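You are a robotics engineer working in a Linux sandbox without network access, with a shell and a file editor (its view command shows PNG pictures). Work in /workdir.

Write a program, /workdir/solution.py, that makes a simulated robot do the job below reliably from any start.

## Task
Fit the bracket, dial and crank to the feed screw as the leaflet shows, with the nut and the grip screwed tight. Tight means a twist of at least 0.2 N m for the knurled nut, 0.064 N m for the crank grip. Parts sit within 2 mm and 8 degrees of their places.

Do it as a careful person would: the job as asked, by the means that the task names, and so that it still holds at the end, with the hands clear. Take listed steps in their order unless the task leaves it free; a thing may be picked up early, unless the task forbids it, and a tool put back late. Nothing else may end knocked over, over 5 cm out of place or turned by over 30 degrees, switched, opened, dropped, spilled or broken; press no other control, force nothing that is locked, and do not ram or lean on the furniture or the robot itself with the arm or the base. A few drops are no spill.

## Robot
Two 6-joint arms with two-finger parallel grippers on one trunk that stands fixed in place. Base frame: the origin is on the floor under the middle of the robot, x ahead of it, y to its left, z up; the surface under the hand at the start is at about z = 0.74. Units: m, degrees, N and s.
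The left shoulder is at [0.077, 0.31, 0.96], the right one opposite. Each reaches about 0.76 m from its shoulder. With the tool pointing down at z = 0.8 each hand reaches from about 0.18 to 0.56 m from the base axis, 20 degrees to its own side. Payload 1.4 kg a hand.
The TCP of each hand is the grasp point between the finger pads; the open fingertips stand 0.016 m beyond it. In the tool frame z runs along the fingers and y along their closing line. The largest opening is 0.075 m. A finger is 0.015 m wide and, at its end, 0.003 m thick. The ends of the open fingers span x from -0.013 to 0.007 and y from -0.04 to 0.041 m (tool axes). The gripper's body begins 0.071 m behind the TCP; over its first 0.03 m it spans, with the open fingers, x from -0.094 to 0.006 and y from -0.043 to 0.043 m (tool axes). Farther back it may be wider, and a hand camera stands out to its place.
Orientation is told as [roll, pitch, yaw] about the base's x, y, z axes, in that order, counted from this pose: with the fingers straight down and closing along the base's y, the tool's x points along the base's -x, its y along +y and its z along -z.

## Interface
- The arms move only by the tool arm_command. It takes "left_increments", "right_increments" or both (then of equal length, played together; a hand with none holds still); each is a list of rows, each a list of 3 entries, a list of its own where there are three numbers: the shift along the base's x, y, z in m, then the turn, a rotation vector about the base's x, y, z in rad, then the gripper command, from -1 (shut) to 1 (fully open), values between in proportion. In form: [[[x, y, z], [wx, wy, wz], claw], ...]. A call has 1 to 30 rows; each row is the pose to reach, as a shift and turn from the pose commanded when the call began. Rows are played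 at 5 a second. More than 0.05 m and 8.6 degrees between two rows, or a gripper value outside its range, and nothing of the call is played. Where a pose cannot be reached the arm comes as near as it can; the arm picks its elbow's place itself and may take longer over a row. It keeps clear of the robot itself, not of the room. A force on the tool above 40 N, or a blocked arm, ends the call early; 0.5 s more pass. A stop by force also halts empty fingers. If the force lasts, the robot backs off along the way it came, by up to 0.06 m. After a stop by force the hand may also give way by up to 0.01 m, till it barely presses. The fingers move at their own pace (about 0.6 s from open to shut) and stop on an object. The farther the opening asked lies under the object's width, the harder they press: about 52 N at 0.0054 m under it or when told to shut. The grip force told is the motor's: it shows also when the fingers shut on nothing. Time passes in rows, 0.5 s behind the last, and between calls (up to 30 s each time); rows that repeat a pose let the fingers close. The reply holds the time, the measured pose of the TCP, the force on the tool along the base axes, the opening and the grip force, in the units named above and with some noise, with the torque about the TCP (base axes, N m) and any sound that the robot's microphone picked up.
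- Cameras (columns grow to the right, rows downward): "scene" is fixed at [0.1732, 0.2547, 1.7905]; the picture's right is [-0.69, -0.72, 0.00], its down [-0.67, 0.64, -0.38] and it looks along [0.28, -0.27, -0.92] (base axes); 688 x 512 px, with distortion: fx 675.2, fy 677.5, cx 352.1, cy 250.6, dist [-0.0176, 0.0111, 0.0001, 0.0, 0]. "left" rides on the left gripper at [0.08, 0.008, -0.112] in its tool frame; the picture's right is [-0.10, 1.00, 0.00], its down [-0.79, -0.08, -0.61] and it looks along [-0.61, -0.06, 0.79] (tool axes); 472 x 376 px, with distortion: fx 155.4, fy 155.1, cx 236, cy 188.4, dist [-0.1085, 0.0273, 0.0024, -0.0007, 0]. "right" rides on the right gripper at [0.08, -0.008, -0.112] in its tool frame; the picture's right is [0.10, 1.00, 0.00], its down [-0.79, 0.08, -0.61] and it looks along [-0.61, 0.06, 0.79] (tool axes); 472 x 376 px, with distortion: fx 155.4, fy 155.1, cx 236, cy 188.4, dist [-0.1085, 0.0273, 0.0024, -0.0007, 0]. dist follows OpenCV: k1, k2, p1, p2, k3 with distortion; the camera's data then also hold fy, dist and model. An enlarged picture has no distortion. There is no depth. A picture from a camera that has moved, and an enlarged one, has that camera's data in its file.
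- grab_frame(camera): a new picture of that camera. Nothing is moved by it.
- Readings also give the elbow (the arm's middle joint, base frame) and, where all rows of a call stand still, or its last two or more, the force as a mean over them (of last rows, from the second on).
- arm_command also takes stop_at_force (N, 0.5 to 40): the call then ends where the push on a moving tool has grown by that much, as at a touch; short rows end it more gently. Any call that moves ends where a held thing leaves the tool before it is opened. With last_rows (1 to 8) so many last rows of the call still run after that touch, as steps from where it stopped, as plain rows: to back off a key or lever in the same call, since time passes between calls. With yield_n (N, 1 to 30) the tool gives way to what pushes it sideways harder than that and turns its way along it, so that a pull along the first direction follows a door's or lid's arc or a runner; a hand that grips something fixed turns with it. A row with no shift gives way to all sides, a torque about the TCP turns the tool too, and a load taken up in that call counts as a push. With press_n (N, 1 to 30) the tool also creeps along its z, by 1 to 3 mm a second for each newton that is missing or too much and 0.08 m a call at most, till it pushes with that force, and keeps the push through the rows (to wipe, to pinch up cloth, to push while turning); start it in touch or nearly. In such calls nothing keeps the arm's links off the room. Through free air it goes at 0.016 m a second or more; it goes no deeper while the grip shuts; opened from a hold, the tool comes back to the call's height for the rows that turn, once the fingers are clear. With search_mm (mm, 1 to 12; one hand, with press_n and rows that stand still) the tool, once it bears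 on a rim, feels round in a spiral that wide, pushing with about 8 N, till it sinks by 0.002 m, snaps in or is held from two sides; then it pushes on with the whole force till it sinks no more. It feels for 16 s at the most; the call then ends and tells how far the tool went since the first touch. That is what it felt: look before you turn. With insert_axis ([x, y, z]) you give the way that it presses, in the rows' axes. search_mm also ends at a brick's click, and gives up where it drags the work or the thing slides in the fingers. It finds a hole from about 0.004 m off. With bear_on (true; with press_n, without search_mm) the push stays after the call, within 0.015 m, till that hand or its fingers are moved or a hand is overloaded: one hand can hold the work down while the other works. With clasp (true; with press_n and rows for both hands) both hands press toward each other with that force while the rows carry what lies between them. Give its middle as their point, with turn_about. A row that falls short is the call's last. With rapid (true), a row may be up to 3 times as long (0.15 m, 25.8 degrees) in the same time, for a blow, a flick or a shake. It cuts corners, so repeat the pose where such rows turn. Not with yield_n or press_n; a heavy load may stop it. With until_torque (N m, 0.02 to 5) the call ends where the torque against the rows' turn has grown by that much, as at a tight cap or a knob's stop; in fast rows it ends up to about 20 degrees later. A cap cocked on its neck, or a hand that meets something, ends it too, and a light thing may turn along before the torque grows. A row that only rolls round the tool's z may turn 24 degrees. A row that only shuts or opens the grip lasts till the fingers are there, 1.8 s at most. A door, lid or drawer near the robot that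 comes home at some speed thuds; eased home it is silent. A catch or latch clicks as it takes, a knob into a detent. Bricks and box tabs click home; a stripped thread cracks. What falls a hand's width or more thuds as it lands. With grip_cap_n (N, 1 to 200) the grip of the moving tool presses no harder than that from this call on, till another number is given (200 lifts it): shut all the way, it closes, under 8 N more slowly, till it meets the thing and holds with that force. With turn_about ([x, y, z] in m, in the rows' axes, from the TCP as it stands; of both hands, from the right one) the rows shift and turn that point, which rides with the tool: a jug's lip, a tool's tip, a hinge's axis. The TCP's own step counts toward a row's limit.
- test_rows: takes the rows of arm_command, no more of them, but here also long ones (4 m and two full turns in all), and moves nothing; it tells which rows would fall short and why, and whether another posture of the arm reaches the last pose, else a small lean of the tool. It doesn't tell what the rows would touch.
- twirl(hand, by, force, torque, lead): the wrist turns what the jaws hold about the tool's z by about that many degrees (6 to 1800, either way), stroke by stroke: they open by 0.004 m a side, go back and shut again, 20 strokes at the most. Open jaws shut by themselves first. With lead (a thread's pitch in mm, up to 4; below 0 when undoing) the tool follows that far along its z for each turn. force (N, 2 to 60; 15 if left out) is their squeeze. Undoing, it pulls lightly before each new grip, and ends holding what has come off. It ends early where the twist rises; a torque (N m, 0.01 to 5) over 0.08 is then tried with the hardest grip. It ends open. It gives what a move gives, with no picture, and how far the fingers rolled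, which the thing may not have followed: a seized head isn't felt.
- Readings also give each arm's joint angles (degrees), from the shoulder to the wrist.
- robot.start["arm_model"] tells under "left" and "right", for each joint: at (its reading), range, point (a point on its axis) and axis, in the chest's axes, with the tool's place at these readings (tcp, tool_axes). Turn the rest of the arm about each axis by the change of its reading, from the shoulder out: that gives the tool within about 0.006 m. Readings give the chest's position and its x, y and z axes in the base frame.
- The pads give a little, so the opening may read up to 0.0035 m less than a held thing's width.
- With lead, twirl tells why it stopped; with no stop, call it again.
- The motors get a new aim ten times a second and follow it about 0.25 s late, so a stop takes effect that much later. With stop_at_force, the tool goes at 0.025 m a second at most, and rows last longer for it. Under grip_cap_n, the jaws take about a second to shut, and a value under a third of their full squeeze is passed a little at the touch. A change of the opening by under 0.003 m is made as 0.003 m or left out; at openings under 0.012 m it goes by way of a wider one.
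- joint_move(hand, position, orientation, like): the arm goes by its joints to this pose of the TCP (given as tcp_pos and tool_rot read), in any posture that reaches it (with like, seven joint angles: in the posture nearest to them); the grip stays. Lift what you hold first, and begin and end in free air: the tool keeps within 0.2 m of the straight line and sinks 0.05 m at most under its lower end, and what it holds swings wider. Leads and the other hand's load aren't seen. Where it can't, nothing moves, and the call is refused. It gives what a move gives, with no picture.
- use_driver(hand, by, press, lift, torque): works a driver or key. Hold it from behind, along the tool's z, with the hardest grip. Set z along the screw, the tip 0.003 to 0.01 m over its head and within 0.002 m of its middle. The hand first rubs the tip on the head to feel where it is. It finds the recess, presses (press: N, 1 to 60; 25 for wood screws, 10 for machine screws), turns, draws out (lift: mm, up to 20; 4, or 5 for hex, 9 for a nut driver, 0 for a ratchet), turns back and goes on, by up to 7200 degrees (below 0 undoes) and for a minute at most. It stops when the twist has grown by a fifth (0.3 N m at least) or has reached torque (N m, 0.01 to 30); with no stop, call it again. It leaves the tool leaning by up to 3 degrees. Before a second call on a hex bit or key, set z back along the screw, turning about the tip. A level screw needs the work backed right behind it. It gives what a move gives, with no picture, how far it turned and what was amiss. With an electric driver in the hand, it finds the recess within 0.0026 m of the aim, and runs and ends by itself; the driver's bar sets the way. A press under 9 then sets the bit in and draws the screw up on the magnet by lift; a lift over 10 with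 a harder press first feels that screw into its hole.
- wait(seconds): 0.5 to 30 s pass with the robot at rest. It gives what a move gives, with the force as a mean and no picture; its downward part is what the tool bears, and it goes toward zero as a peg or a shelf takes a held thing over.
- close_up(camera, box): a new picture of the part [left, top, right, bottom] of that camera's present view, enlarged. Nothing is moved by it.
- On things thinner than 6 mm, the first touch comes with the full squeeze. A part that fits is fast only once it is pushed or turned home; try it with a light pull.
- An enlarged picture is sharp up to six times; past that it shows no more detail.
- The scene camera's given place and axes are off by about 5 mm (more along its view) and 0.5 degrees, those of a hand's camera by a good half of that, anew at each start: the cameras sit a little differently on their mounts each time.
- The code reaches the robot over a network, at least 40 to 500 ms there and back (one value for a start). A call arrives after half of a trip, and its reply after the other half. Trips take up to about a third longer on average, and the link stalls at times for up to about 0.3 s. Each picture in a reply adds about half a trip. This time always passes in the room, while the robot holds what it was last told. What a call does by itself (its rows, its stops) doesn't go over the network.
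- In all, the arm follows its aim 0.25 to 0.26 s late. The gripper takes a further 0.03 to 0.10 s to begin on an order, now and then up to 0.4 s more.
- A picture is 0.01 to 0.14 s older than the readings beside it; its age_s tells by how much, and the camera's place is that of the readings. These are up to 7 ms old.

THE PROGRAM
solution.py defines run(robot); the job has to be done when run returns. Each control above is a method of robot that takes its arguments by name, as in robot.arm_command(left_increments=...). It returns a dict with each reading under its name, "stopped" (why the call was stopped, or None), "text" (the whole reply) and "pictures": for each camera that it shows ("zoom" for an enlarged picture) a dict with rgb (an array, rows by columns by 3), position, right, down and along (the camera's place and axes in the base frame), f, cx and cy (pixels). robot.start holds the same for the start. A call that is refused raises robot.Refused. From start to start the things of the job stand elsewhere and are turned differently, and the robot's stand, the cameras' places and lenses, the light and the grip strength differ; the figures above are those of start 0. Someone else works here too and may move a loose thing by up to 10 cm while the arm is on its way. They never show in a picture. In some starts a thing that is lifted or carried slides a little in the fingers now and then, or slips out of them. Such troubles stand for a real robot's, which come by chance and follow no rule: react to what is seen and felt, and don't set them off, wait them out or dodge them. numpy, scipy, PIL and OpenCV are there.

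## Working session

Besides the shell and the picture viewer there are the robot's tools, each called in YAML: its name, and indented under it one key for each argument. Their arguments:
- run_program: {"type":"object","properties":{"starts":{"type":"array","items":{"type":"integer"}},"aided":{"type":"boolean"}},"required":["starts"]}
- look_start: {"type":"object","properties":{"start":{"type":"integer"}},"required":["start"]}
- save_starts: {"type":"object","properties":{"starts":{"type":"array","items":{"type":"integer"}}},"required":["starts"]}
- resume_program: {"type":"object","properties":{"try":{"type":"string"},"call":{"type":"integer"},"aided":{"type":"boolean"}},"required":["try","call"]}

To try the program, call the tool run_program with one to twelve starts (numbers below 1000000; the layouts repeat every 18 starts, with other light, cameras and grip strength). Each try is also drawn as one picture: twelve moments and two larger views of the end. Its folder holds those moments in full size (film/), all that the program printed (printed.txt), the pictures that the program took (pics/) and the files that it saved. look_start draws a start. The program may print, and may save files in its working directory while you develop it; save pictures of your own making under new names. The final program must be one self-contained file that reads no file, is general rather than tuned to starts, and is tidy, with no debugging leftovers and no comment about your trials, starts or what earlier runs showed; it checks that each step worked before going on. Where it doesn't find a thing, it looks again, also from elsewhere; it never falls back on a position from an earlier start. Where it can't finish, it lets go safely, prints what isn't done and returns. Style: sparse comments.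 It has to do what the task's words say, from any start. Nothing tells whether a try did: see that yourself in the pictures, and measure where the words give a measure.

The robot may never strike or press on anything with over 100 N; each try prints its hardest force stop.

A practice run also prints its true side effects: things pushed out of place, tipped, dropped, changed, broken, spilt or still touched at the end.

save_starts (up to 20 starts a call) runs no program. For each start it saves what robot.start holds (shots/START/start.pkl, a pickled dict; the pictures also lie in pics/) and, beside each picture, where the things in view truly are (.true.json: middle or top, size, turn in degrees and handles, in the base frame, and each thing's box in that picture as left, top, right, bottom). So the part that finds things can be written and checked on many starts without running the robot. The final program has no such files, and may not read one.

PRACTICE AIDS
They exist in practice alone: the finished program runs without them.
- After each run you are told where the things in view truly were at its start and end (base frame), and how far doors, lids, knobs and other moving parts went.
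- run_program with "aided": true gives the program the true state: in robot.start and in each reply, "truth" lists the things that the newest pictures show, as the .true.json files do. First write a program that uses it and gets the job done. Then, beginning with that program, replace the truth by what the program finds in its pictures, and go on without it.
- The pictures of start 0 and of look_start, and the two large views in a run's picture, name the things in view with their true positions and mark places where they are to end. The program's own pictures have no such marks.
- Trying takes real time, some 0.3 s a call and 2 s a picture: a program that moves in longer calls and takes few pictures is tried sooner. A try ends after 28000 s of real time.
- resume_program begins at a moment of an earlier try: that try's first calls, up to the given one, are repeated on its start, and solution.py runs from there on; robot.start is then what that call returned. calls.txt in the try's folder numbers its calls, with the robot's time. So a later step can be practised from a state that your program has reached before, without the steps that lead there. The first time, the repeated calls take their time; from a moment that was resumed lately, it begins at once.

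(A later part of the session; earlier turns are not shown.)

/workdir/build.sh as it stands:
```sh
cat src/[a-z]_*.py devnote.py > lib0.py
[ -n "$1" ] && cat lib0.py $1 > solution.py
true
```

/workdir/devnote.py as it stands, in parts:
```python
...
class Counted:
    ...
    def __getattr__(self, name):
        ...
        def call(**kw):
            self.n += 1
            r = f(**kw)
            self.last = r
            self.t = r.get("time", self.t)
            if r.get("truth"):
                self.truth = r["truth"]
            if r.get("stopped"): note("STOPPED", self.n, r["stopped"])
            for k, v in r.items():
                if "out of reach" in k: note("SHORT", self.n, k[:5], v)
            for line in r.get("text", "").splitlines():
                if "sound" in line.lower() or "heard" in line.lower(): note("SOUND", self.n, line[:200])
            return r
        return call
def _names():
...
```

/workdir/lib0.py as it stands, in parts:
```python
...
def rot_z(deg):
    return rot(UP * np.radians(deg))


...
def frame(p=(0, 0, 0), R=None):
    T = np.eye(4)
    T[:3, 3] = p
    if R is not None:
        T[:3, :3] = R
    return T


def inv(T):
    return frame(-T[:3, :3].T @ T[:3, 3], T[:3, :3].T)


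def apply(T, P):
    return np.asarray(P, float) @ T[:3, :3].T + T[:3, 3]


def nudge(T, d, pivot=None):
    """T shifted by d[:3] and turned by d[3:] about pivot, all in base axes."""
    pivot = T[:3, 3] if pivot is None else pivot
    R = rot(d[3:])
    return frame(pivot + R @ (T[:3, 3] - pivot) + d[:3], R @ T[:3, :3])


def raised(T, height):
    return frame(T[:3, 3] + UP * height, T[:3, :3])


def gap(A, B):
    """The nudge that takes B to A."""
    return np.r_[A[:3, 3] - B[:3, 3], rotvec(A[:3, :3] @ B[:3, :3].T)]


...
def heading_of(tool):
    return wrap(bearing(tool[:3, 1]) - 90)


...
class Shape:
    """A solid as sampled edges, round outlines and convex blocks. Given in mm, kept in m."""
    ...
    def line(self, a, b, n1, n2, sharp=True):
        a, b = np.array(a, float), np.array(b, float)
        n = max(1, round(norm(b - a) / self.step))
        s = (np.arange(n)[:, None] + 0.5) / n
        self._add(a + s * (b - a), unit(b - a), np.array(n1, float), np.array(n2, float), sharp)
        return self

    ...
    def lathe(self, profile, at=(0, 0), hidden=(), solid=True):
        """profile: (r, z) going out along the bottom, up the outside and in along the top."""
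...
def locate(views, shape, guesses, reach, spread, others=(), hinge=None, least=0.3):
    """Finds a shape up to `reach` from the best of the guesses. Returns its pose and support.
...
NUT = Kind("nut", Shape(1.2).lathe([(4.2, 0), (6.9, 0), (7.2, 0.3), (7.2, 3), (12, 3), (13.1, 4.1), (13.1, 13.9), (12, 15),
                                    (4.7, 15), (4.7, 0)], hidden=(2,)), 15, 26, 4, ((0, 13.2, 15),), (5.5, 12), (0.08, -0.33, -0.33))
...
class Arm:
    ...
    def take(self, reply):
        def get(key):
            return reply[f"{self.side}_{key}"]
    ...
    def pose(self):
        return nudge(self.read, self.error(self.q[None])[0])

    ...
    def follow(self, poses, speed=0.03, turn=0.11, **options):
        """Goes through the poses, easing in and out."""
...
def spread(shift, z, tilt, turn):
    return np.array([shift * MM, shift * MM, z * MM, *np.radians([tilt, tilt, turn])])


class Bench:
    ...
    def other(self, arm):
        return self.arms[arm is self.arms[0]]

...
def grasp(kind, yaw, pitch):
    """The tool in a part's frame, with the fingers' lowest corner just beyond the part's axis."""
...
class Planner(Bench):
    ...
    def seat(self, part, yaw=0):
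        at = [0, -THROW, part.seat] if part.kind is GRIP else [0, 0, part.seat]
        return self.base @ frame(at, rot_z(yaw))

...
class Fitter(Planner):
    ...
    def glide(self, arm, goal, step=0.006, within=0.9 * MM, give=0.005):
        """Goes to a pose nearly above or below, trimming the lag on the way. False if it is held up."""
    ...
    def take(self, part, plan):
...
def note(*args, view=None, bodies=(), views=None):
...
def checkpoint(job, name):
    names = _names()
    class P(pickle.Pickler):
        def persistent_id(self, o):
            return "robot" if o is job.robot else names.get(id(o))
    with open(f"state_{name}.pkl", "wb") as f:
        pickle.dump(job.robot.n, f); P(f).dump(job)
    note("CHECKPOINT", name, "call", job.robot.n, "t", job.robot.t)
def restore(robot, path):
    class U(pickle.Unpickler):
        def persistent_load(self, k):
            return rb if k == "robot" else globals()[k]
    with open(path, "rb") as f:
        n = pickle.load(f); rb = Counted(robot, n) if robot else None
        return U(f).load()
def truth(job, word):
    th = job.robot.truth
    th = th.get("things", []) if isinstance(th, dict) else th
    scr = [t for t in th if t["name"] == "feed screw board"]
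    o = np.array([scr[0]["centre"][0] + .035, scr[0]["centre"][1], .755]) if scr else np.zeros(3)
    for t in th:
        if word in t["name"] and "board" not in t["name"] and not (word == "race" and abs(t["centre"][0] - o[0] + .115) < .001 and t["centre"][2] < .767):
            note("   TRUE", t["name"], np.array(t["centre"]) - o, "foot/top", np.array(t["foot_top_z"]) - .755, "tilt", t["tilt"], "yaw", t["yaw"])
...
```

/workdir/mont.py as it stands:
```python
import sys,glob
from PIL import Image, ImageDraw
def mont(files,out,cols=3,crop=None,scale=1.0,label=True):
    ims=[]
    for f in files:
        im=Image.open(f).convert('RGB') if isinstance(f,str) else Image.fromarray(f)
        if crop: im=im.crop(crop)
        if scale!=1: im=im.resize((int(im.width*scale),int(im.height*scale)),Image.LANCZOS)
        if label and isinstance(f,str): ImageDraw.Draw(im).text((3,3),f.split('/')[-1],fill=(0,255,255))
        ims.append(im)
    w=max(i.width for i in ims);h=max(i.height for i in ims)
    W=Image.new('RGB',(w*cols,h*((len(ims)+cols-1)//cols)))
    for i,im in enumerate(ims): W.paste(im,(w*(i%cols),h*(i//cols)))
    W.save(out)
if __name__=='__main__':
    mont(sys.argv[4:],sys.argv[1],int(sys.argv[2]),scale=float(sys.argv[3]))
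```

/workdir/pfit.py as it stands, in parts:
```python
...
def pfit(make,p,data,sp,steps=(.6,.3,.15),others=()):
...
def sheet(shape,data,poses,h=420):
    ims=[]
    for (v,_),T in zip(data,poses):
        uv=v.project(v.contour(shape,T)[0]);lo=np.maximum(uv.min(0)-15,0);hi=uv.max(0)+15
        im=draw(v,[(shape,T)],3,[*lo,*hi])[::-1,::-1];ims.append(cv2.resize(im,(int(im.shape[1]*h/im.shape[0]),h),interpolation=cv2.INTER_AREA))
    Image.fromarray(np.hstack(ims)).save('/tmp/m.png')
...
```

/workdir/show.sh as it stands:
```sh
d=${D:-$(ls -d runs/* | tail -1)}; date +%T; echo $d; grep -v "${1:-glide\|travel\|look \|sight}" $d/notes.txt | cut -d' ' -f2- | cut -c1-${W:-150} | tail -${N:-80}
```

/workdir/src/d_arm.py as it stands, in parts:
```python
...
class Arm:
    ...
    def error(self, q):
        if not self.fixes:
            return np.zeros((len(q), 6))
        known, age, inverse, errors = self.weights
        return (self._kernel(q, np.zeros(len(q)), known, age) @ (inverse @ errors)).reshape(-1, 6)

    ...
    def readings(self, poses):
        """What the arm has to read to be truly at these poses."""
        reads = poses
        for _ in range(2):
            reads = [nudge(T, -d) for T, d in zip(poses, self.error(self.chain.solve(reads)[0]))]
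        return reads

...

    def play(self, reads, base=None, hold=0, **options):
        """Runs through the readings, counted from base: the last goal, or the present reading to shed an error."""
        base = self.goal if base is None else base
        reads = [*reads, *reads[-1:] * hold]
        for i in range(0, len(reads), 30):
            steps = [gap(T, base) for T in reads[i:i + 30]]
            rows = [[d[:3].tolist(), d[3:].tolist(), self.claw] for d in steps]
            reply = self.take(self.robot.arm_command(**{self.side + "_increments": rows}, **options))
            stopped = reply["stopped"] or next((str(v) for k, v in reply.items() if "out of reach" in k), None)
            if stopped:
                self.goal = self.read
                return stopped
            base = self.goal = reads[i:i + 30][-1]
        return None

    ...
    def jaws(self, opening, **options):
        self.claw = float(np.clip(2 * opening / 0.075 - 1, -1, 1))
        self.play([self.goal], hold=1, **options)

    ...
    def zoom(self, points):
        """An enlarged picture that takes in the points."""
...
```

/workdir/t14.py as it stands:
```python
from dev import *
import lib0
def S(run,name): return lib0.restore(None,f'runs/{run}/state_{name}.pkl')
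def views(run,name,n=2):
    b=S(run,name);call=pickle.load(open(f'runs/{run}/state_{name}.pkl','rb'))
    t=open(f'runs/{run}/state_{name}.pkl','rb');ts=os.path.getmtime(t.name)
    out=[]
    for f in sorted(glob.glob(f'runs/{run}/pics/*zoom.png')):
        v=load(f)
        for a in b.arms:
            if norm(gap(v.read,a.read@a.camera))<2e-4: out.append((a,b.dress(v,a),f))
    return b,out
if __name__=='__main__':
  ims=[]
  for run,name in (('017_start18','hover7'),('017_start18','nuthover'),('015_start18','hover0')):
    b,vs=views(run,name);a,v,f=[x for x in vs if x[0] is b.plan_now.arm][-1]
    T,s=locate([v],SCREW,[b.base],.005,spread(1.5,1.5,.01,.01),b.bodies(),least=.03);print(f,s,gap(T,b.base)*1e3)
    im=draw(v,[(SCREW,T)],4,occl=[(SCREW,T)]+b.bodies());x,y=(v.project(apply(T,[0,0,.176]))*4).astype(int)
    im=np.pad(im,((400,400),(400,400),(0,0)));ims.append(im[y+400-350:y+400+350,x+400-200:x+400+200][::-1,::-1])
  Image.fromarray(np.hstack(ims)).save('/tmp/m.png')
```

```bash
cd /workdir && python - <<'EOF'
s=open('src/d_arm.py').read()
s=s.replace('''    def play(self, reads, base=None, hold=0, **options):
        """Runs through the readings, counted from base: the last goal, or the present reading to shed an error."""
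        base = self.goal if base is None else base
        reads = [*reads, *reads[-1:] * hold]
        for i in range(0, len(reads), 30):
            steps = [gap(T, base) for T in reads[i:i + 30]]
            rows = [[d[:3].tolist(), d[3:].tolist(), self.claw] for d in steps]
''','''    def play(self, reads, base=None, hold=0, first=None, **options):
        """Runs through the readings, counted from base: the last goal, or the present reading to shed an error.

        first: an opening that the fingers take before the hand moves."""
        base = self.goal if base is None else base
        reads = [*reads, *reads[-1:] * hold]
        if first is not None:
            self.claw = float(np.clip(2 * first / 0.075 - 1, -1, 1))
            reads.insert(0, base)
        for i in range(0, len(reads), 30):
            steps = [gap(T, base) for T in reads[i:i + 30]]
            rows = [[d[:3].tolist(), d[3:].tolist(), self.claw] for d in steps]
''')
s=s.replace('''        self.claw = float(np.clip(2 * opening / 0.075 - 1, -1, 1))
        self.play([self.goal], hold=1, **options)''','''        return self.play([self.goal], first=opening, **options)''')
open('src/d_arm.py','w').write(s)
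EOF
cat > e15.py <<'EOF'
def run(robot):
    b=restore(robot,'/workdir/runs/020_start18/state_turned4.pkl')
    p=b.parts[8];arm=b.plan_now.arm;helper=b.other(arm)
    G=grasp(NUT,0,45)
    def at(z,h): return b.base@frame([0,0,z],rot_z(h))@G
    trims=np.zeros((2,6));hs=np.linspace(100,-45,19)
    arm.jaws(.04);z=.1723;b.glide(arm,at(z,100));arm.goal=arm.read
    for k in range(12):
        for way in(0,1):
            zs=np.linspace(z,z-.0005,19) if way==0 else np.full(19,z)
            reads=arm.readings([at(zz,h) for zz,h in zip(zs,hs[::1-2*way])])
            t=b.robot.t
            st=arm.play([nudge(T,trims[way]) for T in reads[1:]],first=.04*way)
            miss=gap(reads[-1],arm.read);trims[way]+=.6*miss*[1,1,1,.5,.5,0]
            note(way,st,b.robot.t-t,'miss',miss,'M',arm.moment,'F',arm.force/1e3,arm.width*1e3)
            z=max(z-.00025,.168)
        arm.zoom(apply(b.base,[(0,0,.15),(0,0,.19)]));truth(b,'nut')
        checkpoint(b,f'k{k}')
EOF
sh build.sh e15.py
```

```text
(no output)
```

resume_program:
  try: "020_start18"
  call: 566
  aided: true

```text
start 18: the program crashed; ended at 860 s after 29 calls; force stops 0; side effects: crank nut is still touched; picture: runs/021_start18/film.png
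truly, at the start (base frame, m): thrust race middle [0.365, 0.025, 0.766], turned -90.0 degrees; thrust race middle [0.365, 0.085, 0.766], turned -90.0 degrees; screw bracket middle [0.44, 0.041, 0.765], turned 139.0 degrees; dial hub middle [0.365, 0.239, 0.768], turned -8.0 degrees; graduated dial middle [0.541, 0.21, 0.764], turned -85.0 degrees; fibre washer middle [0.365, -0.195, 0.764], turned -90.0 degrees; crank arm middle [0.48, -0.249, 0.768], turned -90.0 degrees; black washer middle [0.365, -0.26, 0.764], turned -90.0 degrees; knurled nut middle [0.556, -0.176, 0.763], turned -171.0 degrees; crank grip middle [0.48, -0.355, 0.788], turned -90.0 degrees; feed screw middle [0.48, -0.085, 0.845], turned -90.0 degrees; feed screw board middle [0.445, -0.085, 0.758], turned -90.0 degrees
truly, at the end (base frame, m): screw bracket middle [0.48, -0.085, 0.866], turned 89.0 degrees; graduated dial middle [0.481, -0.085, 0.894], turned -115.0 degrees; fibre washer middle [0.481, -0.085, 0.905], turned -80.0 degrees; crank arm middle [0.48, -0.098, 0.913], turned -90.0 degrees; black washer middle [0.48, -0.084, 0.921], turned -68.0 degrees; knurled nut middle [0.48, -0.085, 0.931], turned -34.0 degrees; crank grip middle [0.48, -0.355, 0.788], turned -90.0 degrees; feed screw middle [0.48, -0.085, 0.845], turned -90.0 degrees; feed screw board middle [0.445, -0.085, 0.758], turned -90.0 degrees; leaflet middle [0.728, -0.051, 0.873], turned -90.0 degrees
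Traceback (most recent call last):
  File "solution.py", line 1441, in run
    st=arm.play([nudge(T,trims[way]) for T in reads[1:]],first=.04*way)
  File "solution.py", line 709, in play
    reply = self.take(self.robot.arm_command(**{self.side + "_increments": rows}, **options))
                      ~~~~~~~~~~~~~~~~~~~~~~^^^^^^^^^^^^^^^^^^^^^^^^^^^^^^^^^^^^^^^^^^^^^^^^
  File "solution.py", line 1391, in call
    r = f(**kw)
Refused: row 2 steps farther than a row can; nothing moved
```

```bash
cd /workdir && W=190 sh show.sh "glide\|travel\|CHECK"
```

```text
22:31:16
runs/021_start18
0 None 5.100 miss [-2.0 -0.2 -0.3 -0.6 -0.4 -2.1] M [-30.0 -10.0 50.0] F [-5.3 -3.8 0.8] 25.1
1 None 5.100 miss [-4.7 0.6 0.9 1.0 0.1 2.4] M [-70.0 -60.0 -50.0] F [-5.9 -1.0 -0.1] 39.9
   TRUE knurled nut [0.0 0.0 179.0] foot/top [172.0 187.0] tilt 0 yaw -140.0
0 None 5.400 miss [0.0 -1.0 1.3 -0.9 -0.8 -2.2] M [-100.0 10.0 100.0] F [-3.0 -3.7 -0.9] 24.7
1 None 5.100 miss [-3.4 0.2 0.2 0.9 0.5 2.2] M [-30.0 -60.0 -20.0] F [-3.7 -0.3 -1.4] 39.5
   TRUE knurled nut [0.0 0.0 179.0] foot/top [171.0 186.0] tilt 0 yaw 79.0
0 None 5.500 miss [0.6 -0.7 1.0 -0.7 -0.4 -2.2] M [-60.0 140.0 90.0] F [-3.2 -3.2 -1.0] 24.7
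1 None 5.200 miss [-1.9 -0.3 0.9 0.6 0.3 2.1] M [-70.0 -10.0 -70.0] F [-4.9 -0.5 -0.8] 39.9
   TRUE knurled nut [0.0 0.0 178.0] foot/top [171.0 186.0] tilt 0 yaw -58.0
0 None 5.700 miss [0.7 -1.4 2.5 -0.8 -0.4 -2.2] M [-30.0 70.0 70.0] F [-3.7 -4.2 0.2] 25.1
1 None 5.100 miss [-1.8 0.6 -0.1 0.2 0.3 2.0] M [-40.0 -60.0 10.0] F [-5.2 -0.1 -1.1] 39.9
   TRUE knurled nut [0.0 0.0 178.0] foot/top [170.0 185.0] tilt 0 yaw 164.0
0 None 5.400 miss [0.4 -1.0 1.8 -0.9 -0.8 -2.2] M [-10.0 120.0 50.0] F [-2.9 -3.4 0.0] 24.7
1 None 5.100 miss [-0.7 0.5 0.5 0.3 0.4 2.1] M [-50.0 -20.0 -30.0] F [-6.2 -0.1 -1.1] 39.9
   TRUE knurled nut [0.0 0.0 177.0] foot/top [170.0 185.0] tilt 0 yaw 25.0
0 None 5.400 miss [0.4 -1.2 0.6 -0.6 -0.4 -2.2] M [-30.0 140.0 80.0] F [-3.7 -2.9 -2.3] 24.7
1 None 5.100 miss [0.7 0.6 -0.0 0.1 0.3 2.1] M [-80.0 -20.0 -40.0] F [-5.3 -0.9 -0.4] 39.5
   TRUE knurled nut [0.0 0.0 177.0] foot/top [169.0 184.0] tilt 0 yaw -115.0
0 None 5.700 miss [1.8 -0.6 1.8 -1.0 -0.3 -1.0] M [20.0 60.0 70.0] F [-4.8 -4.8 -5.9] 24.7
1 None 5.600 miss [0.4 -0.4 0.8 0.2 0.1 2.2] M [-60.0 -10.0 -10.0] F [-5.3 -1.9 -0.8] 39.9
   TRUE knurled nut [0.0 0.0 176.0] foot/top [169.0 184.0] tilt 0 yaw 106.0
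0 None 5.600 miss [-0.7 -0.7 0.4 -0.3 -0.5 -2.6] M [10.0 130.0 130.0] F [-2.7 -3.7 -4.4] 25.1
1 None 5.100 miss [-1.0 0.0 -0.4 0.1 0.0 2.0] M [-30.0 -60.0 -60.0] F [-5.3 -1.1 -1.1] 39.9
   TRUE knurled nut [0.0 0.0 176.0] foot/top [168.0 183.0] tilt 0 yaw -34.0
```

```bash
cd /workdir && grep CHECK runs/021_start18/notes.txt | tail -1; cat > e16.py <<'EOF'
def run(robot):
    b=restore(robot,'/workdir/runs/021_start18/state_k7.pkl')
    p=b.parts[8];arm=b.plan_now.arm;helper=b.other(arm)
    G=grasp(NUT,0,45)
    def at(z,h): return b.base@frame([0,0,z],rot_z(h))@G
    hs=np.linspace(100,-45,22);z=.168
    arm.goal=arm.read
    for k in range(3):
        arm.jaws(0)
        reads=arm.readings([at(z,h) for h in hs])
        for i in range(1,22,3):
            st=arm.play(reads[i:i+3],hold=1)
            arm.zoom(apply(b.base,[(0,0,.15),(0,0,.19)])) if i in(10,19) else None
            note(st,'miss',gap(reads[i+2],arm.read),'M',arm.moment,'F',arm.force/1e3,arm.width*1e3)
            if i in(10,19): truth(b,'nut')
        if k<2: arm.play(reads[::-1],first=.04)
    arm.jaws(.04)
    arm.follow([raised(arm.pose,.05)])
EOF
sh build.sh e16.py
```

```text
1s CHECKPOINT k7 call 594 t 859.5
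```

resume_program:
  try: "021_start18"
  call: 595
  aided: true

```text
refused: call: 1 to 594 in that try
```

```bash
cd /workdir && W=190 sh show.sh "glide\|travel\|CHECK"
```

```text
22:31:32
runs/021_start18
0 None 5.100 miss [-2.0 -0.2 -0.3 -0.6 -0.4 -2.1] M [-30.0 -10.0 50.0] F [-5.3 -3.8 0.8] 25.1
1 None 5.100 miss [-4.7 0.6 0.9 1.0 0.1 2.4] M [-70.0 -60.0 -50.0] F [-5.9 -1.0 -0.1] 39.9
   TRUE knurled nut [0.0 0.0 179.0] foot/top [172.0 187.0] tilt 0 yaw -140.0
0 None 5.400 miss [0.0 -1.0 1.3 -0.9 -0.8 -2.2] M [-100.0 10.0 100.0] F [-3.0 -3.7 -0.9] 24.7
1 None 5.100 miss [-3.4 0.2 0.2 0.9 0.5 2.2] M [-30.0 -60.0 -20.0] F [-3.7 -0.3 -1.4] 39.5
   TRUE knurled nut [0.0 0.0 179.0] foot/top [171.0 186.0] tilt 0 yaw 79.0
0 None 5.500 miss [0.6 -0.7 1.0 -0.7 -0.4 -2.2] M [-60.0 140.0 90.0] F [-3.2 -3.2 -1.0] 24.7
1 None 5.200 miss [-1.9 -0.3 0.9 0.6 0.3 2.1] M [-70.0 -10.0 -70.0] F [-4.9 -0.5 -0.8] 39.9
   TRUE knurled nut [0.0 0.0 178.0] foot/top [171.0 186.0] tilt 0 yaw -58.0
0 None 5.700 miss [0.7 -1.4 2.5 -0.8 -0.4 -2.2] M [-30.0 70.0 70.0] F [-3.7 -4.2 0.2] 25.1
1 None 5.100 miss [-1.8 0.6 -0.1 0.2 0.3 2.0] M [-40.0 -60.0 10.0] F [-5.2 -0.1 -1.1] 39.9
   TRUE knurled nut [0.0 0.0 178.0] foot/top [170.0 185.0] tilt 0 yaw 164.0
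0 None 5.400 miss [0.4 -1.0 1.8 -0.9 -0.8 -2.2] M [-10.0 120.0 50.0] F [-2.9 -3.4 0.0] 24.7
1 None 5.100 miss [-0.7 0.5 0.5 0.3 0.4 2.1] M [-50.0 -20.0 -30.0] F [-6.2 -0.1 -1.1] 39.9
   TRUE knurled nut [0.0 0.0 177.0] foot/top [170.0 185.0] tilt 0 yaw 25.0
0 None 5.400 miss [0.4 -1.2 0.6 -0.6 -0.4 -2.2] M [-30.0 140.0 80.0] F [-3.7 -2.9 -2.3] 24.7
1 None 5.100 miss [0.7 0.6 -0.0 0.1 0.3 2.1] M [-80.0 -20.0 -40.0] F [-5.3 -0.9 -0.4] 39.5
   TRUE knurled nut [0.0 0.0 177.0] foot/top [169.0 184.0] tilt 0 yaw -115.0
0 None 5.700 miss [1.8 -0.6 1.8 -1.0 -0.3 -1.0] M [20.0 60.0 70.0] F [-4.8 -4.8 -5.9] 24.7
1 None 5.600 miss [0.4 -0.4 0.8 0.2 0.1 2.2] M [-60.0 -10.0 -10.0] F [-5.3 -1.9 -0.8] 39.9
   TRUE knurled nut [0.0 0.0 176.0] foot/top [169.0 184.0] tilt 0 yaw 106.0
0 None 5.600 miss [-0.7 -0.7 0.4 -0.3 -0.5 -2.6] M [10.0 130.0 130.0] F [-2.7 -3.7 -4.4] 25.1
1 None 5.100 miss [-1.0 0.0 -0.4 0.1 0.0 2.0] M [-30.0 -60.0 -60.0] F [-5.3 -1.1 -1.1] 39.9
   TRUE knurled nut [0.0 0.0 176.0] foot/top [168.0 183.0] tilt 0 yaw -34.0
```

resume_program:
  try: "021_start18"
  call: 594
  aided: true

```text
start 18: the program ran to its end; ended at 914 s after 34 calls; force stops 0; side effects: none; picture: runs/022_start18/film.png
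truly, at the start (base frame, m): thrust race middle [0.365, 0.025, 0.766], turned -90.0 degrees; thrust race middle [0.365, 0.085, 0.766], turned -90.0 degrees; screw bracket middle [0.44, 0.041, 0.765], turned 139.0 degrees; dial hub middle [0.365, 0.239, 0.768], turned -8.0 degrees; graduated dial middle [0.541, 0.21, 0.764], turned -85.0 degrees; fibre washer middle [0.365, -0.195, 0.764], turned -90.0 degrees; crank arm middle [0.48, -0.249, 0.768], turned -90.0 degrees; black washer middle [0.365, -0.26, 0.764], turned -90.0 degrees; knurled nut middle [0.556, -0.176, 0.763], turned -171.0 degrees; crank grip middle [0.48, -0.355, 0.788], turned -90.0 degrees; feed screw middle [0.48, -0.085, 0.845], turned -90.0 degrees; feed screw board middle [0.445, -0.085, 0.758], turned -90.0 degrees
truly, at the end (base frame, m): thrust race middle [0.48, -0.085, 0.876], turned -116.0 degrees; screw bracket middle [0.48, -0.085, 0.866], turned 84.0 degrees; dial hub middle [0.48, -0.085, 0.894], turned -44.0 degrees; graduated dial middle [0.48, -0.086, 0.893], turned -122.0 degrees; fibre washer middle [0.48, -0.085, 0.904], turned -87.0 degrees; crank arm middle [0.478, -0.098, 0.913], turned -97.0 degrees; black washer middle [0.48, -0.085, 0.921], turned -78.0 degrees; knurled nut middle [0.48, -0.085, 0.93], turned 180.0 degrees; crank grip middle [0.48, -0.355, 0.788], turned -90.0 degrees; feed screw middle [0.48, -0.085, 0.845], turned -91.0 degrees; feed screw board middle [0.445, -0.085, 0.758], turned -90.0 degrees; leaflet middle [0.728, -0.051, 0.873], turned -90.0 degrees
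```

```bash
cd /workdir && W=190 sh show.sh "glide\|travel\|CHECK"
```

```text
22:38:23
runs/022_start18
None miss [1.0 -1.8 -0.1 -1.1 0.6 -1.7] M [40.0 80.0 120.0] F [6.8 0.6 1.6] 25.1
None miss [1.7 -1.6 -0.2 -0.7 0.8 -2.1] M [-40.0 60.0 210.0] F [6.4 1.4 1.4] 25.1
None miss [0.6 -1.6 -0.5 -0.6 1.3 -2.1] M [-80.0 50.0 170.0] F [5.5 0.6 0.7] 24.7
None miss [2.5 -1.7 -0.0 0.1 1.0 -2.1] M [-30.0 -50.0 200.0] F [-1.7 -2.6 -3.7] 24.7
   TRUE knurled nut [-3.0 0.0 176.0] foot/top [168.0 184.0] tilt 1 yaw -103.0
None miss [2.6 -2.3 0.6 -0.2 0.7 -2.4] M [20.0 -60.0 240.0] F [-1.6 -4.5 -4.0] 24.7
None miss [1.9 -2.8 0.6 -0.0 0.6 -2.3] M [70.0 40.0 310.0] F [-0.8 -4.2 -3.3] 24.7
None miss [2.3 -1.6 0.7 -0.3 0.6 -1.6] M [10.0 90.0 140.0] F [-3.3 -6.0 -3.1] 25.1
   TRUE knurled nut [-1.0 0.0 175.0] foot/top [168.0 183.0] tilt 0 yaw -153.0
None miss [2.5 -1.7 1.5 -1.1 0.7 -2.2] M [-20.0 90.0 350.0] F [6.4 -0.2 2.0] 24.7
None miss [2.3 -1.5 0.9 -0.4 1.0 -2.8] M [-70.0 30.0 350.0] F [6.0 1.8 -0.3] 24.7
None miss [2.3 -1.5 0.9 0.1 0.7 -2.4] M [-50.0 20.0 200.0] F [5.6 1.6 -0.7] 24.7
None miss [2.1 -1.4 0.9 -0.1 0.9 -2.5] M [-70.0 -80.0 270.0] F [0.2 -0.7 -3.3] 24.7
   TRUE knurled nut [-4.0 0.0 176.0] foot/top [168.0 183.0] tilt 1 yaw -175.0
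None miss [3.0 -2.3 1.4 -0.2 0.3 -2.4] M [-30.0 -30.0 200.0] F [-2.9 -3.7 -3.3] 25.1
None miss [3.9 -2.9 1.3 -0.3 0.1 -2.5] M [-10.0 30.0 210.0] F [-2.2 -2.6 -2.4] 24.7
None miss [3.4 -3.3 1.3 -0.2 0.2 -1.7] M [-10.0 100.0 170.0] F [-2.1 -5.9 -4.1] 25.1
   TRUE knurled nut [-1.0 0.0 175.0] foot/top [168.0 183.0] tilt 0 yaw -177.0
None miss [2.8 -2.3 1.1 -1.2 0.6 -2.2] M [10.0 80.0 220.0] F [7.5 0.0 0.4] 24.7
None miss [1.4 -1.5 1.4 -0.6 0.7 -2.6] M [-10.0 20.0 270.0] F [5.9 1.1 -0.1] 24.7
None miss [0.9 -2.0 0.9 -0.5 1.1 -2.1] M [-40.0 10.0 150.0] F [6.2 2.9 -0.2] 25.1
None miss [3.2 -0.7 1.2 0.1 0.6 -1.8] M [-80.0 -100.0 170.0] F [2.1 0.4 -1.5] 24.7
   TRUE knurled nut [-4.0 0.0 176.0] foot/top [168.0 183.0] tilt 1 yaw -179.0
None miss [4.7 -2.2 1.6 0.0 0.3 -2.4] M [0.0 -20.0 210.0] F [-3.3 -3.4 -2.4] 25.1
None miss [3.4 -2.3 1.6 -0.2 0.4 -1.9] M [30.0 -30.0 240.0] F [-3.3 -5.8 -3.6] 24.7
None miss [3.1 -3.5 1.4 -0.2 0.3 -1.7] M [20.0 50.0 260.0] F [-3.0 -5.5 -3.5] 25.1
   TRUE knurled nut [0.0 0.0 175.0] foot/top [168.0 183.0] tilt 0 yaw 180.0
```

```bash
cd /workdir && sed -i 's/arm.jaws(0)/arm.jaws(0,grip_cap_n=200);note(b.robot.last["right_grasp_force"])/; s/range(3):/range(4):/; s/if k<2:/if k<3:/' e16.py && sed -i "s/^            note(st,.*/            note(st,'M',arm.moment[2],gap(reads[i+2],arm.read))/" e16.py && echo "    checkpoint(b,'tight')" >> e16.py && sh build.sh e16.py
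```

```text
(no output)
```

resume_program:
  try: "021_start18"
  call: 594
  aided: true

```text
start 18: the program ran to its end; ended at 930 s after 45 calls; force stops 0; side effects: none; picture: runs/023_start18/film.png
truly, at the start (base frame, m): thrust race middle [0.365, 0.025, 0.766], turned -90.0 degrees; thrust race middle [0.365, 0.085, 0.766], turned -90.0 degrees; screw bracket middle [0.44, 0.041, 0.765], turned 139.0 degrees; dial hub middle [0.365, 0.239, 0.768], turned -8.0 degrees; graduated dial middle [0.541, 0.21, 0.764], turned -85.0 degrees; fibre washer middle [0.365, -0.195, 0.764], turned -90.0 degrees; crank arm middle [0.48, -0.249, 0.768], turned -90.0 degrees; black washer middle [0.365, -0.26, 0.764], turned -90.0 degrees; knurled nut middle [0.556, -0.176, 0.763], turned -171.0 degrees; crank grip middle [0.48, -0.355, 0.788], turned -90.0 degrees; feed screw middle [0.48, -0.085, 0.845], turned -90.0 degrees; feed screw board middle [0.445, -0.085, 0.758], turned -90.0 degrees
truly, at the end (base frame, m): thrust race middle [0.48, -0.085, 0.876], turned -116.0 degrees; screw bracket middle [0.48, -0.085, 0.866], turned 85.0 degrees; dial hub middle [0.48, -0.085, 0.894], turned -44.0 degrees; graduated dial middle [0.48, -0.086, 0.893], turned -121.0 degrees; fibre washer middle [0.48, -0.085, 0.904], turned -86.0 degrees; crank arm middle [0.478, -0.099, 0.913], turned -97.0 degrees; black washer middle [0.48, -0.085, 0.921], turned -77.0 degrees; knurled nut middle [0.48, -0.085, 0.93], turned 163.0 degrees; crank grip middle [0.48, -0.355, 0.788], turned -90.0 degrees; feed screw middle [0.48, -0.085, 0.845], turned -91.0 degrees; feed screw board middle [0.445, -0.085, 0.758], turned -90.0 degrees; leaflet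 middle [0.728, -0.051, 0.873], turned -90.0 degrees
```

```bash
cd /workdir && W=190 sh show.sh "glide\|travel"
```

```text
22:43:34
runs/023_start18
51.3
None M 0.140 [3.0 -1.3 0.4 -1.2 0.2 -1.6]
None M 0.210 [2.7 -1.4 0.3 -0.8 0.7 -1.9]
None M 0.180 [2.3 -1.4 -0.1 -0.2 1.1 -2.3]
None M 0.230 [2.5 -1.4 0.1 -0.1 1.0 -2.3]
   TRUE knurled nut [-3.0 0.0 176.0] foot/top [168.0 184.0] tilt 1 yaw -112.0
None M 0.220 [3.1 -2.5 0.9 -0.1 0.9 -2.3]
None M 0.330 [2.4 -2.7 0.8 -0.1 0.5 -2.3]
None M 0.330 [2.2 -2.4 0.8 0.0 0.4 -1.9]
   TRUE knurled nut [-1.0 1.0 175.0] foot/top [168.0 183.0] tilt 0 yaw -166.0
52.2
None M 0.410 [2.0 -2.6 0.1 -1.1 0.9 -2.6]
None M 0.440 [1.4 -2.2 -0.3 -0.6 1.4 -3.4]
None M 0.340 [1.4 -2.5 -0.4 -0.1 1.4 -2.8]
None M 0.230 [1.6 -1.8 -0.4 0.0 1.2 -2.3]
   TRUE knurled nut [-4.0 0.0 175.0] foot/top [168.0 183.0] tilt 1 yaw 164.0
None M 0.330 [2.7 -2.6 0.4 0.2 0.5 -2.6]
None M 0.210 [3.3 -2.7 0.8 -0.2 0.1 -2.4]
None M 0.240 [2.8 -2.6 0.8 -0.0 0.5 -1.9]
   TRUE knurled nut [-1.0 0.0 175.0] foot/top [168.0 183.0] tilt 0 yaw 163.0
51.8
None M 0.520 [2.7 -3.5 -0.1 -1.3 0.9 -3.1]
None M 0.350 [0.7 -2.9 -0.0 -0.7 1.2 -2.8]
None M 0.380 [0.3 -2.5 -0.4 -0.2 1.3 -2.8]
None M 0.200 [1.5 -1.5 -0.2 0.0 1.3 -2.2]
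   TRUE knurled nut [-3.0 0.0 175.0] foot/top [168.0 183.0] tilt 1 yaw 164.0
None M 0.310 [3.5 -2.4 0.2 0.0 0.3 -2.6]
None M 0.260 [3.1 -2.8 0.7 -0.0 0.2 -2.5]
None M 0.310 [2.5 -2.8 0.8 -0.1 0.3 -1.6]
   TRUE knurled nut [-1.0 0.0 175.0] foot/top [168.0 183.0] tilt 0 yaw 163.0
52.6
None M 0.530 [2.3 -3.1 -0.3 -1.1 1.0 -3.1]
None M 0.350 [1.0 -2.8 -0.3 -0.8 1.3 -2.7]
None M 0.390 [0.8 -2.8 -0.6 -0.1 1.5 -2.8]
None M 0.220 [1.3 -1.8 -0.3 -0.0 1.2 -2.1]
   TRUE knurled nut [-4.0 0.0 176.0] foot/top [168.0 183.0] tilt 1 yaw 164.0
None M 0.310 [2.6 -2.3 0.6 0.0 0.7 -2.7]
None M 0.210 [2.5 -2.7 0.9 -0.1 0.4 -2.3]
None M 0.250 [1.8 -2.0 0.7 0.1 0.6 -2.0]
   TRUE knurled nut [-1.0 0.0 175.0] foot/top [168.0 183.0] tilt 0 yaw 163.0
CHECKPOINT tight call 639 t 929.6
```

```bash
cd /workdir && python - <<'EOF'
s=open('devnote.py').read()
a=s.index('            for line in r.get("text"');b=s.index('            return r\n')
s=s[:a]+'''            for line in r.get("text", "").splitlines():
                if not (line.startswith(("left_", "right_", "time", "chest", "truth", "picture")) or "joints allow" in line or "out of reach" in line or line.startswith("stopped")): note("TEXT", self.n, line[:200])
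'''+s[b:]
open('devnote.py','w').write(s)
EOF
cat > e17.py <<'EOF'
def run(robot):
    b=restore(robot,'/workdir/runs/021_start18/state_k7.pkl')
    p=b.parts[8];arm=b.plan_now.arm;helper=b.other(arm)
    G=grasp(NUT,0,45)
    def at(z,h): return b.base@frame([0,0,z],rot_z(h))@G
    z=.168
    for q in (.04,.08,.12,.2,.3,.3,.45,.6,.9):
        h=heading_of(arm.pose)
        if h<40:
            arm.play(arm.readings([at(z,x) for x in np.linspace(h,100,22)]),arm.read);h=100
        b.glide(arm,at(z,h))
        arm.jaws(0,grip_cap_n=200)
        st=arm.play(arm.readings([at(z,x) for x in np.arange(h,-45,-5)]),arm.read,until_torque=q)
        note(q,'from',h,'to',heading_of(arm.pose),'M',arm.moment[2])
        arm.jaws(.04)
        arm.zoom(apply(b.base,[(0,0,.15),(0,0,.19)]));truth(b,'nut')
    arm.follow([raised(arm.pose,.05)])
    p.pose,p.fitted=b.seat(p),True
    checkpoint(b,'tight')
    p=b.parts[9]
    plan=b.plan_now=b.plan(p,p.pose)
    b.take(p,plan)
    arm=plan.arm
    checkpoint(b,'grip')
EOF
sh build.sh e17.py
```

```text
(no output)
```

resume_program:
  try: "021_start18"
  call: 594
  aided: true

```text
start 18: the program ran to its end; ended at 1008 s after 85 calls; force stops 0; side effects: crank grip is still touched; picture: runs/024_start18/film.png
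truly, at the start (base frame, m): thrust race middle [0.365, 0.025, 0.766], turned -90.0 degrees; thrust race middle [0.365, 0.085, 0.766], turned -90.0 degrees; screw bracket middle [0.44, 0.041, 0.765], turned 139.0 degrees; dial hub middle [0.365, 0.239, 0.768], turned -8.0 degrees; graduated dial middle [0.541, 0.21, 0.764], turned -85.0 degrees; fibre washer middle [0.365, -0.195, 0.764], turned -90.0 degrees; crank arm middle [0.48, -0.249, 0.768], turned -90.0 degrees; black washer middle [0.365, -0.26, 0.764], turned -90.0 degrees; knurled nut middle [0.556, -0.176, 0.763], turned -171.0 degrees; crank grip middle [0.48, -0.355, 0.788], turned -90.0 degrees; feed screw middle [0.48, -0.085, 0.845], turned -90.0 degrees; feed screw board middle [0.445, -0.085, 0.758], turned -90.0 degrees
truly, at the end (base frame, m): thrust race middle [0.48, -0.085, 0.876], turned -116.0 degrees; screw bracket middle [0.48, -0.085, 0.866], turned 85.0 degrees; graduated dial middle [0.48, -0.085, 0.893], turned -121.0 degrees; fibre washer middle [0.48, -0.085, 0.904], turned -86.0 degrees; crank arm middle [0.478, -0.098, 0.913], turned -97.0 degrees; black washer middle [0.48, -0.085, 0.921], turned -76.0 degrees; knurled nut middle [0.48, -0.085, 0.93], turned 163.0 degrees; crank grip middle [0.48, -0.356, 0.817], turned -90.0 degrees; feed screw middle [0.48, -0.085, 0.845], turned -91.0 degrees; feed screw board middle [0.445, -0.085, 0.758], turned -90.0 degrees; leaflet middle [0.728, -0.051, 0.873], turned -90.0 degrees
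```

```bash
cd /workdir && W=190 sh show.sh "glide\|travel"
```

```text
22:50:16
runs/024_start18
STOPPED 600 stopped in row 4 (right hand): the torque grew by the amount asked; the commanded pose is now the measured one
0.040 from 100.0 to 93.2 M -0.050
TEXT 602 5.86 times; it has an f, cx and cy of its own
   TRUE knurled nut [0.0 0.0 176.0] foot/top [168.0 183.0] tilt 0 yaw -42.0
0.080 from 93.6 to -38.1 M 0.230
TEXT 607 5.86 times; it has an f, cx and cy of its own
   TRUE knurled nut [0.0 0.0 175.0] foot/top [168.0 183.0] tilt 0 yaw -166.0
STOPPED 614 stopped in row 5 (right hand): the torque grew by the amount asked; the commanded pose is now the measured one
0.120 from 100 to 87.1 M -0.100
TEXT 616 5.94 times; it has an f, cx and cy of its own
   TRUE knurled nut [0.0 0.0 175.0] foot/top [168.0 183.0] tilt 0 yaw -171.0
0.200 from 88.0 to -38.9 M 0.350
TEXT 621 5.85 times; it has an f, cx and cy of its own
   TRUE knurled nut [0.0 0.0 175.0] foot/top [168.0 183.0] tilt 0 yaw 163.0
STOPPED 628 stopped in row 4 (right hand): the torque grew by the amount asked; the commanded pose is now the measured one
0.300 from 100 to 97.6 M -0.180
TEXT 630 5.86 times; it has an f, cx and cy of its own
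   TRUE knurled nut [0.0 0.0 175.0] foot/top [168.0 183.0] tilt 0 yaw 166.0
STOPPED 635 stopped in row 6 (right hand): the torque grew by the amount asked; the commanded pose is now the measured one
0.300 from 99.3 to 84.0 M -0.120
TEXT 637 5.85 times; it has an f, cx and cy of its own
   TRUE knurled nut [0.0 0.0 175.0] foot/top [168.0 183.0] tilt 0 yaw 164.0
0.450 from 84.6 to -37.4 M 0.350
TEXT 645 5.86 times; it has an f, cx and cy of its own
   TRUE knurled nut [0.0 0.0 175.0] foot/top [168.0 183.0] tilt 0 yaw 163.0
0.600 from 100 to -37.1 M 0.400
TEXT 654 5.94 times; it has an f, cx and cy of its own
   TRUE knurled nut [0.0 0.0 175.0] foot/top [168.0 183.0] tilt 0 yaw 163.0
0.900 from 100 to -37.0 M 0.400
TEXT 663 5.86 times; it has an f, cx and cy of its own
   TRUE knurled nut [0.0 0.0 175.0] foot/top [168.0 183.0] tilt 0 yaw 163.0
CHECKPOINT tight call 664 t 989.9
TEXT 667 taken
look right 0.990 [-0.0 0.6 -0.8 0.3 0.1 -0.0] #1
TEXT 668 4.00 times; it has an f, cx and cy of its own
measure grip (0.500) [-2.7 -270.1 4.0] 0.011 0.907 #2
moved [-2.1 -0.7 0.0 0.0 -0.0 -0.0]
TEXT 676 4.47 times; it has an f, cx and cy of its own
in hand 0.520 [0.7 -0.4 -0.5 0.3 1.6 0.0] #3
width 16.7 26.5 [1.0 0.4 0.8 -0.0 -0.1 0.1]
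TEXT 679 4.45 times; it has an f, cx and cy of its own
in hand 0.641 [0.7 -0.3 -0.3 0.1 0.5 0.0] #4
grasp miss [-0.5 0.1 0.6 0.0 2.1 0.0]
CHECKPOINT grip call 679 t 1007.8
```

```bash
cd /workdir && sed -i 's/ or line.startswith("stopped"))/ or line.startswith(("stopped", "taken")) or "of its own" in line)/' devnote.py && d=runs/024_start18/dbg && python mont.py /tmp/m.png 3 0.7 $d/002.jpg $d/003.jpg $d/004.jpg
```

```text
(no output)
```

View /tmp/m.png

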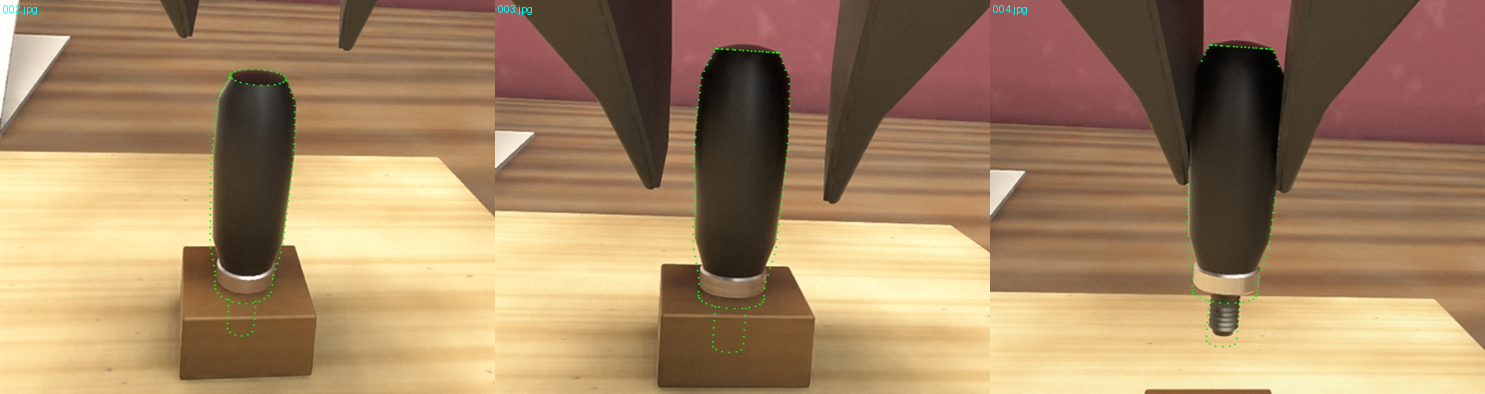

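```bash
cd /workdir && sh build.sh && cat > t16.py <<'EOF'
from pfit import *
b,vs=views('024_start18','grip');a,v,f=[x for x in vs if x[0] is b.plan_now.arm][-1]
T=raised(a.pose@a.held,.0015);print(apply(inv(b.base),T[:3,3])*1e3)
T=b.base@frame([0,-.2705,.0335])
def make(p):
    rs,zc,rc,zt,r1,z1,r2,r3,z3,r4,z4,r5,z5=p
    return Shape(1).lathe([(0,0),(rs-.7,0),(rs,1),(rs,zc),(rc,zc),(rc,zt),(r1,z1),(r2,36),(r3,z3),(r4,z4),(r5,z5),(0,58)],hidden=(2,6,7,8,9))
p0=[2.8,9,6,13,7.8,20,8.6,8.6,47,7.6,53.5,5.8,57]
T,s=locate([v],make(p0),[T],.004,spread(.7,2,.5,0));print(s,gap(T,b.base)*1e3)
data=[(v,T)]
p,poses=pfit(make,p0,data,spread(.3,.5,.3,0),(.5,.25,.12));print(gap(poses[0],b.base)*1e3);sheet(make(p),data,poses,800)
EOF
python t16.py
```

```text
[  -0.49 -271.61   34.62]
0.660377358490566 [   4.4  -271.89   35.44    3.05    0.     -0.  ]
0.5 0.751 [ 2.8  9.5  6.  14.   7.8 20.   8.6  9.6 48.   7.6 54.   5.3 56.5]
0.25 0.755 [ 2.8   9.5   6.   14.    7.8  20.25  8.6   9.85 48.25  7.35 54.    5.55 56.5 ]
0.12 0.756 [ 2.8   9.5   6.12 14.    7.8  20.37  8.72  9.85 48.37  7.35 54.    5.55 56.5 ]
[   4.79 -271.9    34.74    4.91    2.49   -0.01]
```

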